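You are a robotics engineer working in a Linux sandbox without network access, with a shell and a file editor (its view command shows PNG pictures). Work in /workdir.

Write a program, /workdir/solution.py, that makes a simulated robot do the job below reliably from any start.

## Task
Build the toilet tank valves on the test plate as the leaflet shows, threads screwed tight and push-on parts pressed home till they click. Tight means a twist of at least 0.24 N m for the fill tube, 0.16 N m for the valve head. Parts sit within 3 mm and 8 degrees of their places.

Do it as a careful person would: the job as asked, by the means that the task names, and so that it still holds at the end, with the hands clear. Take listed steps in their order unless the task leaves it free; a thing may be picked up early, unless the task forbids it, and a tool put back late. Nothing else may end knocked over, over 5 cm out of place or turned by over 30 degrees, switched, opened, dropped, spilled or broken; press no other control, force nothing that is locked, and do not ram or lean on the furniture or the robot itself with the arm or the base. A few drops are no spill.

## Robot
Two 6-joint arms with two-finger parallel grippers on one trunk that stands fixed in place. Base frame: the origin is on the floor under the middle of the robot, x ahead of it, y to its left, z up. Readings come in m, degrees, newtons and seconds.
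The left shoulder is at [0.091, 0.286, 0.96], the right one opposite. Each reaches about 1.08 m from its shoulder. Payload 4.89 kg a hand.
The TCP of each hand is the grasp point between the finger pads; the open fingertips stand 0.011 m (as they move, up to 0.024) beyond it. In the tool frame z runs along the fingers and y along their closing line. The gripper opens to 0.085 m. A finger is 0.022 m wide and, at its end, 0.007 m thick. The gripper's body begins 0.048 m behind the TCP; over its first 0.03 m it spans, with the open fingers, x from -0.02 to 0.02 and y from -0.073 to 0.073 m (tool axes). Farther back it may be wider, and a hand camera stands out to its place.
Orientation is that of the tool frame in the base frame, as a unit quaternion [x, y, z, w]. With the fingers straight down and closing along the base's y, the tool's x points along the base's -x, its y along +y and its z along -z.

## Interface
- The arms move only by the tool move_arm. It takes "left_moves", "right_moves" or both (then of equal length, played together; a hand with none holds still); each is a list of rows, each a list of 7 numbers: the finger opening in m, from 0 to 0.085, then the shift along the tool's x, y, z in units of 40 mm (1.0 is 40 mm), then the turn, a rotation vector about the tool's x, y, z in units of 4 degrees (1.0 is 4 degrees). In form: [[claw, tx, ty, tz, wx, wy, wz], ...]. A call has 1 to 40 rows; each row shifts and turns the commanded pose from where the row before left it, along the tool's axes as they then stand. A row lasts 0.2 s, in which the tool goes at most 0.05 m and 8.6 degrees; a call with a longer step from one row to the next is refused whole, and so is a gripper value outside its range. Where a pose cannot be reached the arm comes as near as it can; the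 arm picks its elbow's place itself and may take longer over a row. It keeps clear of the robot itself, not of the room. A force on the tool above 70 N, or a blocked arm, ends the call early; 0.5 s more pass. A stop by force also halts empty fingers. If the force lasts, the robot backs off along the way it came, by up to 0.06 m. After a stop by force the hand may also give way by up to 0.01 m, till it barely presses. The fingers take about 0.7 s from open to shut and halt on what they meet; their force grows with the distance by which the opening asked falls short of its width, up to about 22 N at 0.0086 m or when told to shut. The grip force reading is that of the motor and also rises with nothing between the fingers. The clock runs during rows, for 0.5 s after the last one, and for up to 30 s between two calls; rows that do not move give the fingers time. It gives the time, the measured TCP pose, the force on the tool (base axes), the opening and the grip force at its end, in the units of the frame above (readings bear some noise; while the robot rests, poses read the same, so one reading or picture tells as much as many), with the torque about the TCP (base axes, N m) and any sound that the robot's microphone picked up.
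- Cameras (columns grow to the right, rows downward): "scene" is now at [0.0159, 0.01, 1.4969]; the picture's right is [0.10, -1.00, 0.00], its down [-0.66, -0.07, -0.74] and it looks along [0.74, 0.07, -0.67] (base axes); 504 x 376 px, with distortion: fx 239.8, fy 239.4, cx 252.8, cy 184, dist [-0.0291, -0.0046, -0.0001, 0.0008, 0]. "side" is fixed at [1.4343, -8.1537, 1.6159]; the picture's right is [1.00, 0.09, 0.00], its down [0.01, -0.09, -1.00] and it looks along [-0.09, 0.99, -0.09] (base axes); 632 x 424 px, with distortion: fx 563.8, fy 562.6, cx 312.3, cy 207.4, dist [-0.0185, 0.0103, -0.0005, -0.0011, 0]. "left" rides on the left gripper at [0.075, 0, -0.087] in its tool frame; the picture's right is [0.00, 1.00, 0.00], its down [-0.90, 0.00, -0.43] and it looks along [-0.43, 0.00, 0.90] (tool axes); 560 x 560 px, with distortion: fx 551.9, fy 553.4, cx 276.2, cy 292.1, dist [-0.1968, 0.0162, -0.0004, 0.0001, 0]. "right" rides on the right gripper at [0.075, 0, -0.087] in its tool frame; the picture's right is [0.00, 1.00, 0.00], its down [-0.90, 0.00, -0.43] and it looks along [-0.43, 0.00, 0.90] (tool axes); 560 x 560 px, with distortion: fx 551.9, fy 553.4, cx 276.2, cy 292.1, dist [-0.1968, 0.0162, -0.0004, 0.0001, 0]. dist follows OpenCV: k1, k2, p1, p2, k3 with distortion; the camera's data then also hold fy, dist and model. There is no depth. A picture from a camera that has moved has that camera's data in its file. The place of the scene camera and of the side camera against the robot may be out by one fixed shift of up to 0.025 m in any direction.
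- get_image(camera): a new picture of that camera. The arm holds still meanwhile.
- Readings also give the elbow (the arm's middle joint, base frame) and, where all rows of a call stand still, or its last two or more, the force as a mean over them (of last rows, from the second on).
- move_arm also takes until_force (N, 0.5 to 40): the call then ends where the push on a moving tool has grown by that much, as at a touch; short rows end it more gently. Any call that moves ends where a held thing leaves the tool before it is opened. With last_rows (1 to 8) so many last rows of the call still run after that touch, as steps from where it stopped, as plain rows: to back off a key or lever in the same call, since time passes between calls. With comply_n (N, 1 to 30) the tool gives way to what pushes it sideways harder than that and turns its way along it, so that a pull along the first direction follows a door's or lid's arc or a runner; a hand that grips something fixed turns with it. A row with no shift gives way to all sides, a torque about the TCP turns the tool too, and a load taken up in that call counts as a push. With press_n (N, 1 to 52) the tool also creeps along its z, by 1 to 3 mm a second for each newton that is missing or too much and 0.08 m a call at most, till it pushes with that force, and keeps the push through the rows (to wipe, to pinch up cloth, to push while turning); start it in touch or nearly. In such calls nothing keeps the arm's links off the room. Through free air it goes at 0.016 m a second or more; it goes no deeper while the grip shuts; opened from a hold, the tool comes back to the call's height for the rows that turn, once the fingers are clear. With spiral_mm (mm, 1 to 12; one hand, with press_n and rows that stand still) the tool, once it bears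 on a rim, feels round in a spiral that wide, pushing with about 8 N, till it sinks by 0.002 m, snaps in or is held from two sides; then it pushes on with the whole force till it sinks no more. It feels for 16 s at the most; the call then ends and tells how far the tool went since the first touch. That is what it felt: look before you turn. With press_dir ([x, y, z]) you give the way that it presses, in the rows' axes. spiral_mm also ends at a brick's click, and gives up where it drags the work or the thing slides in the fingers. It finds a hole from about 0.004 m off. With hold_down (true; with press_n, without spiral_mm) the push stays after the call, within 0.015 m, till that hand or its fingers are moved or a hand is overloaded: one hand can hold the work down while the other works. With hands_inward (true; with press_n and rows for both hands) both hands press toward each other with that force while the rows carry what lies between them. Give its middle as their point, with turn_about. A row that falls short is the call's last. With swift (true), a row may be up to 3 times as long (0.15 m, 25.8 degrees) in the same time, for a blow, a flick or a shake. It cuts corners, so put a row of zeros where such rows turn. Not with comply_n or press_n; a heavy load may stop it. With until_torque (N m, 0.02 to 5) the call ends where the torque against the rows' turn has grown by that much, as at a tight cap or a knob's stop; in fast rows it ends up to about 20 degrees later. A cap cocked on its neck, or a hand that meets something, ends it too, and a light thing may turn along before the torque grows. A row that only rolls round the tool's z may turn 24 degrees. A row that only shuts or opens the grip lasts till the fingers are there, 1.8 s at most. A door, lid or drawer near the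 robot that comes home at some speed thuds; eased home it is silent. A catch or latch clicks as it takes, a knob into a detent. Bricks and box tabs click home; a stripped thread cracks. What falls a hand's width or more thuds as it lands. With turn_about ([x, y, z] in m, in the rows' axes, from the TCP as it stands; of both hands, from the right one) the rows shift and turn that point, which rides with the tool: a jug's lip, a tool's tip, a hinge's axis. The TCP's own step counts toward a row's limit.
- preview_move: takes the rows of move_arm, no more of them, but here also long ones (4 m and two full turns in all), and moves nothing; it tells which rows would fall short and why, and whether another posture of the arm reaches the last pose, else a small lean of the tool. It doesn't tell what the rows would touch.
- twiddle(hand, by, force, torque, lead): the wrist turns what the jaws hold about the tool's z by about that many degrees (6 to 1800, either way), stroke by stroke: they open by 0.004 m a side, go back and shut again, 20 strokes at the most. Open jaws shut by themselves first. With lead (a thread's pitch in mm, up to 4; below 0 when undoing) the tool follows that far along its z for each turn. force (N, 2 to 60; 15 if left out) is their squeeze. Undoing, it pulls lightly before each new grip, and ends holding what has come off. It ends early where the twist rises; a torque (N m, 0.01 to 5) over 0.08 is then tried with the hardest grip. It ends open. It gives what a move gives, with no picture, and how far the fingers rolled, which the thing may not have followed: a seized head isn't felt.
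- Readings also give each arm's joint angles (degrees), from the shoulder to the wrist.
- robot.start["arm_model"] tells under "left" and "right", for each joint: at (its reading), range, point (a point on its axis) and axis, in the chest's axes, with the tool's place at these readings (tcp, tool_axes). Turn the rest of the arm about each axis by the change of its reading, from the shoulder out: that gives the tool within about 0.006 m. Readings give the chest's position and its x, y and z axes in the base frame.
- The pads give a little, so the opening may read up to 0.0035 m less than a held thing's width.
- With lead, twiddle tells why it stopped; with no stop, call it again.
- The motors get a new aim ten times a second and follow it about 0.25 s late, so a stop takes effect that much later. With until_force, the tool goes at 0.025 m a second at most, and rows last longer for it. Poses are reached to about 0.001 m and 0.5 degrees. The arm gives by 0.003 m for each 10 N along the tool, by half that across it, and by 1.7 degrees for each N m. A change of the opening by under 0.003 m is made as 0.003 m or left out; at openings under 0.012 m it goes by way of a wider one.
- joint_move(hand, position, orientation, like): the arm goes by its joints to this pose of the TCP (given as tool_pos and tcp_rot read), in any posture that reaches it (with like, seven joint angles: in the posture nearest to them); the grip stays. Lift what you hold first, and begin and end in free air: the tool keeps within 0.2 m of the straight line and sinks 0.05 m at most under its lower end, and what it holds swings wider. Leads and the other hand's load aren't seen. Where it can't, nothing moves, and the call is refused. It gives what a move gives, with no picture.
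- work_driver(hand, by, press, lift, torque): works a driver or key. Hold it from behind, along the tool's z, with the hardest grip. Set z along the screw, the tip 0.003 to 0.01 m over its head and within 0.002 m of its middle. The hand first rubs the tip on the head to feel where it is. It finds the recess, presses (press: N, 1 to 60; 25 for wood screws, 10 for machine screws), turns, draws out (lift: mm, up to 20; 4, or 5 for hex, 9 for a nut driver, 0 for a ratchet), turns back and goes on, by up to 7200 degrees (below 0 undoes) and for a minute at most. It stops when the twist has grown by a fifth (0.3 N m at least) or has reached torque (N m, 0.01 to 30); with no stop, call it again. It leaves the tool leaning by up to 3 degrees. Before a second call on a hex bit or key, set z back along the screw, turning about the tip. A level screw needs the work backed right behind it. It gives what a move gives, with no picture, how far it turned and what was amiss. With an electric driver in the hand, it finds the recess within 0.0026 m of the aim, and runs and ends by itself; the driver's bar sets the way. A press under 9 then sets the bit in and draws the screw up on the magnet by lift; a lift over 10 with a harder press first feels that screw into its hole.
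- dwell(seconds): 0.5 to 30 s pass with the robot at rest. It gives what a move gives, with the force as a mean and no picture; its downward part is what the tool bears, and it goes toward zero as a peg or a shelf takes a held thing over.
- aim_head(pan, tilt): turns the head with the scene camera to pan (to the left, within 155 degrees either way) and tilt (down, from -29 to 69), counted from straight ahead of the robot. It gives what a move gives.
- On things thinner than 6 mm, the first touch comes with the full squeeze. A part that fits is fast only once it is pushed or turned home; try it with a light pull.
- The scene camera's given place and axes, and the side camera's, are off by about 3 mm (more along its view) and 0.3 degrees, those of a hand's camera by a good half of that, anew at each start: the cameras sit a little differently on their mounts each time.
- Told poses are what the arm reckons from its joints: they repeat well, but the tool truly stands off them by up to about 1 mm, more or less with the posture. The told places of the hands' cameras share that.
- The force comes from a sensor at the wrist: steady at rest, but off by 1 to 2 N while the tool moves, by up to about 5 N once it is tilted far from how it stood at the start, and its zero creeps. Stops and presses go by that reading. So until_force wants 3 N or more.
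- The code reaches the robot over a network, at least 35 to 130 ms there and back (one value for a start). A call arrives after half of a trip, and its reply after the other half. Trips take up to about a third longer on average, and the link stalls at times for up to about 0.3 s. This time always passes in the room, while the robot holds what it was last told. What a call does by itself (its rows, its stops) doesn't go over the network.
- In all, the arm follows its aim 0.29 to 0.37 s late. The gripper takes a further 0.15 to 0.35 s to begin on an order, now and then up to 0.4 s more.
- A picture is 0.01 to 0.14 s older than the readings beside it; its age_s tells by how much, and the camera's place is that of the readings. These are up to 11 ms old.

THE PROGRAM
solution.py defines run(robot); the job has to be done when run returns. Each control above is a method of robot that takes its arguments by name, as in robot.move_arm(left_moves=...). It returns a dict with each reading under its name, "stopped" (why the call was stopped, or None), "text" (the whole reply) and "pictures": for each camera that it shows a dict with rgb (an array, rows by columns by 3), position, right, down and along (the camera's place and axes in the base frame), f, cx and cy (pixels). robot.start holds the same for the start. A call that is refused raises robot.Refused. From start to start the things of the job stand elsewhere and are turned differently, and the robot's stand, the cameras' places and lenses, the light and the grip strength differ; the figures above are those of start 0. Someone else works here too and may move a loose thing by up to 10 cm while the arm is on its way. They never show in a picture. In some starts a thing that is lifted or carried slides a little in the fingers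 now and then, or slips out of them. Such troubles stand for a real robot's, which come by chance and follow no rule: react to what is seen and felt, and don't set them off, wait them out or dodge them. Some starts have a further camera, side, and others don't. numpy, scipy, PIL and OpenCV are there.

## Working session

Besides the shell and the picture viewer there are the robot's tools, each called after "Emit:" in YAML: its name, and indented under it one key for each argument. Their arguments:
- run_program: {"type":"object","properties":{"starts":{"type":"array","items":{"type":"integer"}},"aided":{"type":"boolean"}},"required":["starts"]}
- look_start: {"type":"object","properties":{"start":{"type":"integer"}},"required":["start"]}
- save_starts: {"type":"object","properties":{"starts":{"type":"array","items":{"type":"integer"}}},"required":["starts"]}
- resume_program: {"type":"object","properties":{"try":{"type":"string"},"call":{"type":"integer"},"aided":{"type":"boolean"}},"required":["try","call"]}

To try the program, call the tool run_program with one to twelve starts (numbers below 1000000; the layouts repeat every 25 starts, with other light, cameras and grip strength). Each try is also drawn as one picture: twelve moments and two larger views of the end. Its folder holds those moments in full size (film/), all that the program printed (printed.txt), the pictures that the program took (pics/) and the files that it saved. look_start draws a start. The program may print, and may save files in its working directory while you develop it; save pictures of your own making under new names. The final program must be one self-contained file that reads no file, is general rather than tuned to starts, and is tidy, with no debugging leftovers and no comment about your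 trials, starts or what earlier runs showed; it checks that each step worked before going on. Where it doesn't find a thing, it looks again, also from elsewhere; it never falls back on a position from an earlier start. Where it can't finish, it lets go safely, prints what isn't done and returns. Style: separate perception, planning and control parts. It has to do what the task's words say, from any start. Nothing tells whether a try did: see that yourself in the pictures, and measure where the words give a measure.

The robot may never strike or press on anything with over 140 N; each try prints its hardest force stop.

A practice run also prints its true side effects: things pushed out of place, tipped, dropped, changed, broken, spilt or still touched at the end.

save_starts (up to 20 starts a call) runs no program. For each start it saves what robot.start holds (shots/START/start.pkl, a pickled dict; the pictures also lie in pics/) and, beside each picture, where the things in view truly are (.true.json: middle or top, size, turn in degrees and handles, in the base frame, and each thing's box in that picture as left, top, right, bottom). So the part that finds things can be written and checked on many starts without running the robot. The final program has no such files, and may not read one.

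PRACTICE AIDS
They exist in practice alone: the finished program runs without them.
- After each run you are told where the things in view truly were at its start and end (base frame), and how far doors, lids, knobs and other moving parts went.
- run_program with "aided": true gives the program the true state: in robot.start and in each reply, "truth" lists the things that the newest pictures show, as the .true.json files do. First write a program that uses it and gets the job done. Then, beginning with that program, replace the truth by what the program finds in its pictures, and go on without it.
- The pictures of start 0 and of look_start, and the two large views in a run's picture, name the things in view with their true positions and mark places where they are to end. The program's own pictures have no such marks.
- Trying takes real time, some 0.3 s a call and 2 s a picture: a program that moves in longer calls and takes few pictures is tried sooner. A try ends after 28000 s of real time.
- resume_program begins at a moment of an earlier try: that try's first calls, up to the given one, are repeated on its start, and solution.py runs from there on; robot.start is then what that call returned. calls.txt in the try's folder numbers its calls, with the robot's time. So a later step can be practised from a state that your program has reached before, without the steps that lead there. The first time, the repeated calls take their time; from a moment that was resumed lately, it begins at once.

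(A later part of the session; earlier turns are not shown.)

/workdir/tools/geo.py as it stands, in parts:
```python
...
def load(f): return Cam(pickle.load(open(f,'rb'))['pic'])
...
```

View /workdir/tmp/m1.png

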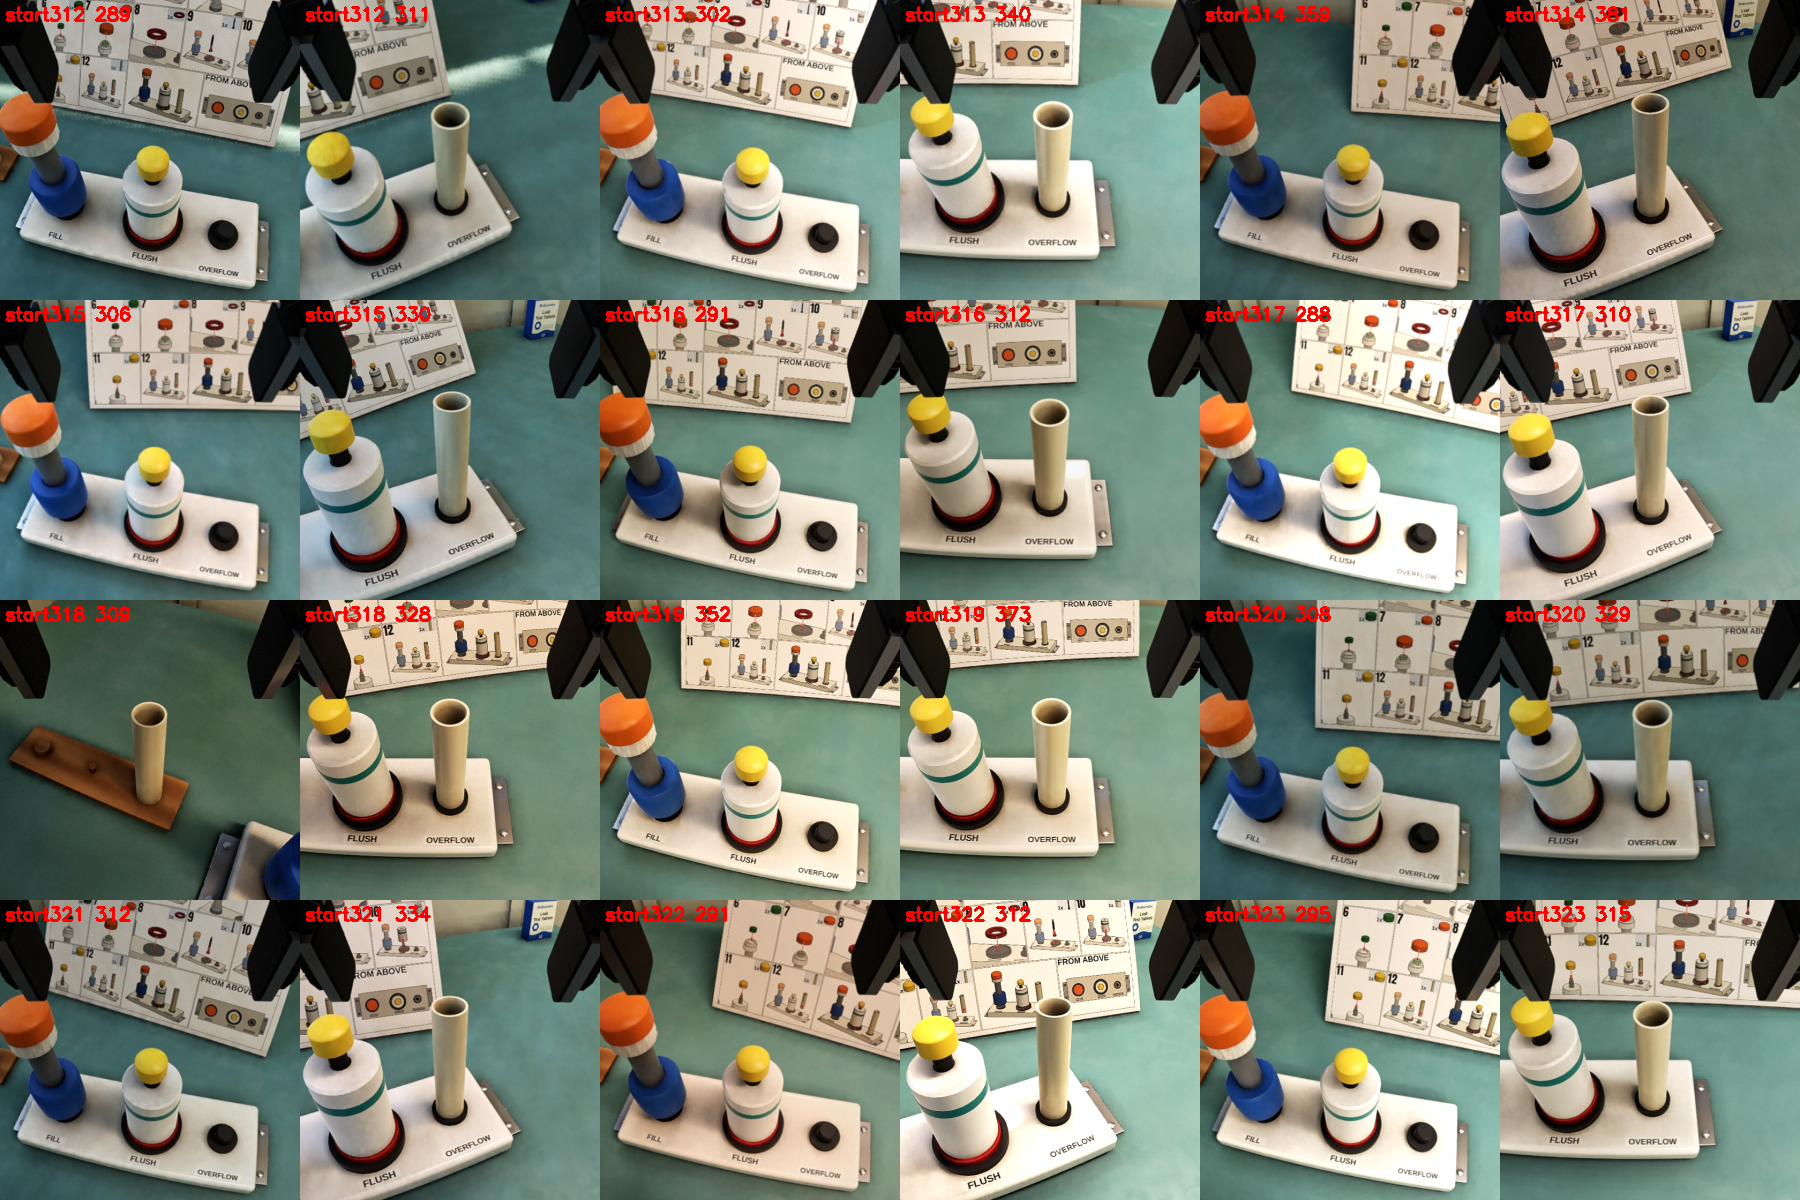

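View /workdir/tmp/m2.png

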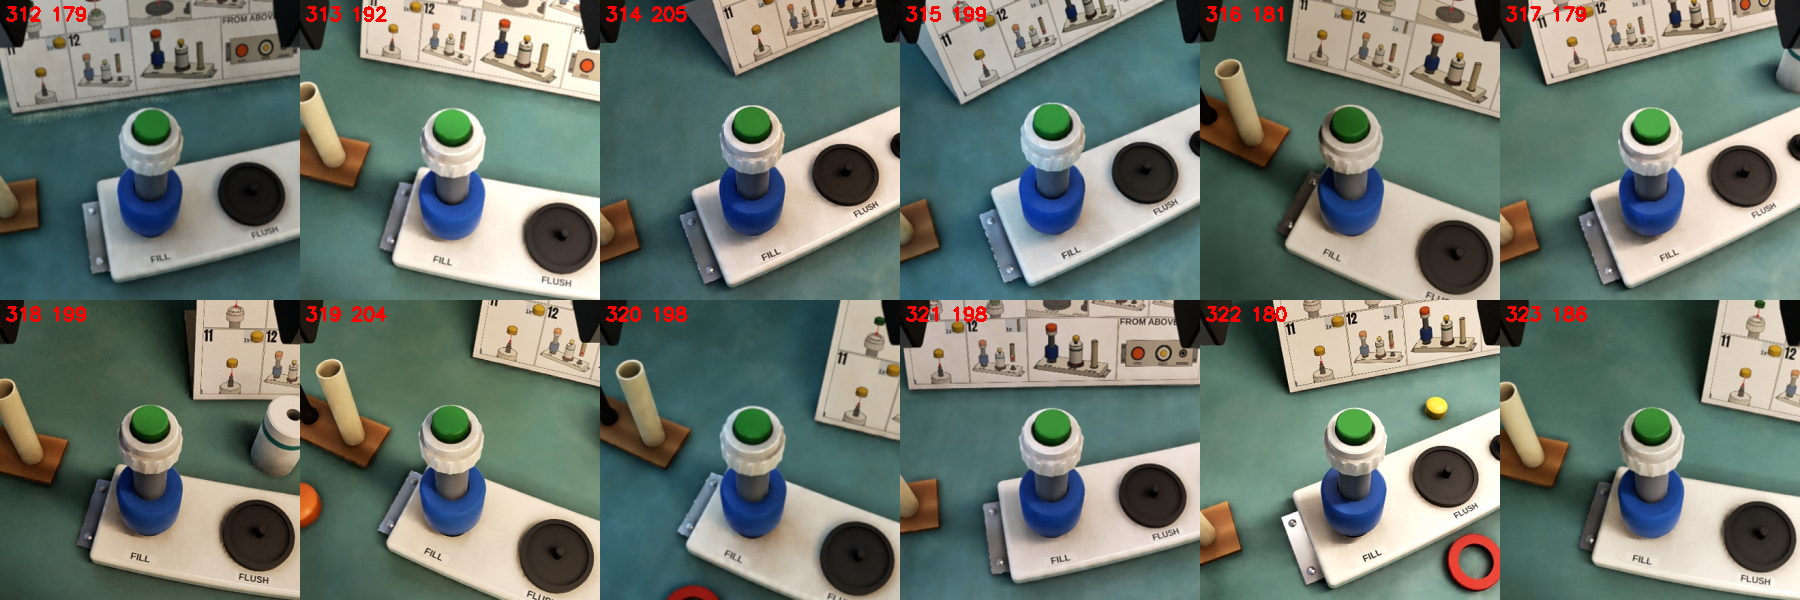

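```bash
cd /workdir; python - <<'E'
import glob,json,cv2,numpy as np,re
rows=[]
for s,P in ((315,(0.82,0.025,0.771)),(317,(0.82,0.025,0.771)),(321,(0.87,0.025,0.771))):
    ims=[]
    for f in sorted(glob.glob(f'runs/046_start{s}/pics/*.png')):
        if not('left' in f or 'right' in f) or int(f.split('/')[-1][:3])<45: continue
        j=json.load(open(f[:-3]+'json')); d=np.array(P)-j['position']; z=d@j['along']
        u=j['cx']+j['f']*(d@j['right'])/z; v=j['cy']+j['f']*(d@j['down'])/z
        if 0.18<z<0.42 and abs(u-280)<70 and 120<v<430 and j['along'][2]>-0.88:
            im=cv2.getRectSubPix(cv2.imread(f),(220,220),(u,v))[::-1,::-1].copy()
            ims.append(cv2.putText(cv2.resize(im,(300,300)),'%d %s'%(s,f.split('/')[-1][:3]),(5,20),0,0.6,(0,0,255),2))
    rows.append(np.hstack((ims+[np.zeros((300,300,3),np.uint8)]*3)[:3]))
cv2.imwrite('tmp/m.png',np.vstack(rows))
E
md5sum solution.py tmp/final_v13.py runs/046_start323/solution.py; cat runs/046_start*/printed.txt; grep -h -c twiddle runs/046_start*/calls.txt | tr '\n' ' '
```

```text
0a67a4e0f008d3f5c530e2b60f13e453  solution.py
0a67a4e0f008d3f5c530e2b60f13e453  tmp/final_v13.py
0a67a4e0f008d3f5c530e2b60f13e453  runs/046_start323/solution.py
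valve seal: it is no longer where it was
overflow tube: it left the fingers
valve cap: it left the fingers
flush canister: it is no longer where it was
stop knob: it left the fingers
shank gasket: it is no longer where it was
flush canister: it left the fingers
4 4 4 4 4 4 4 4 4 4 4 4 
```

View /workdir/tmp/m.png

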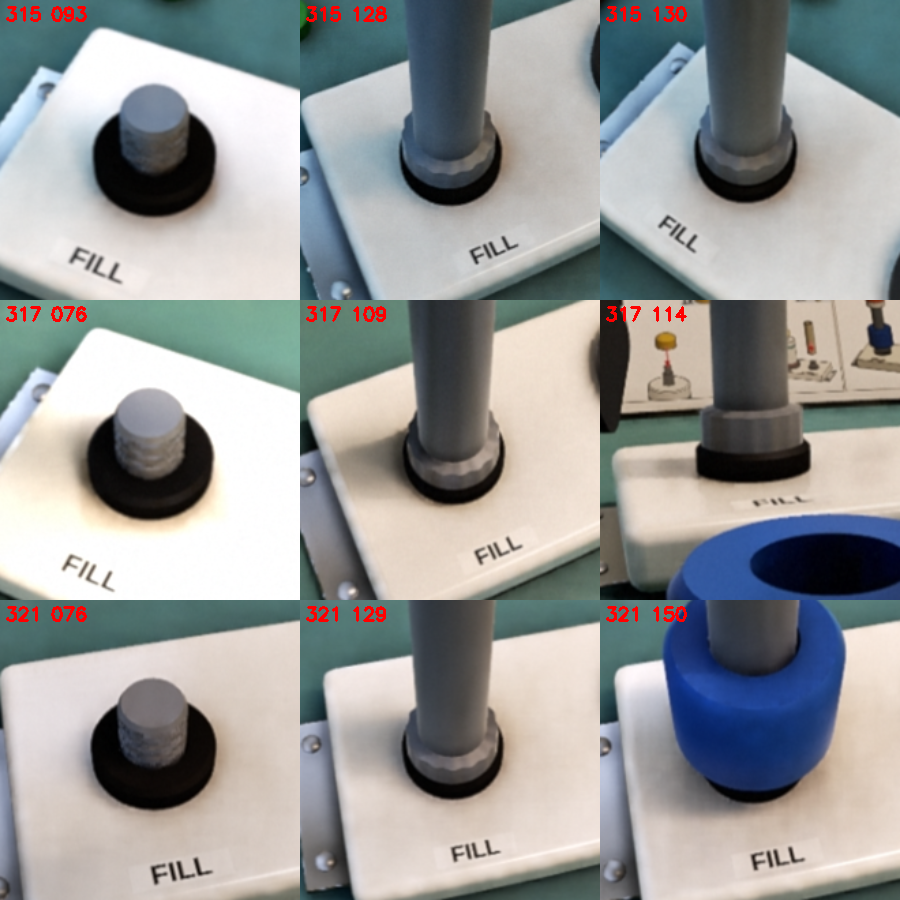

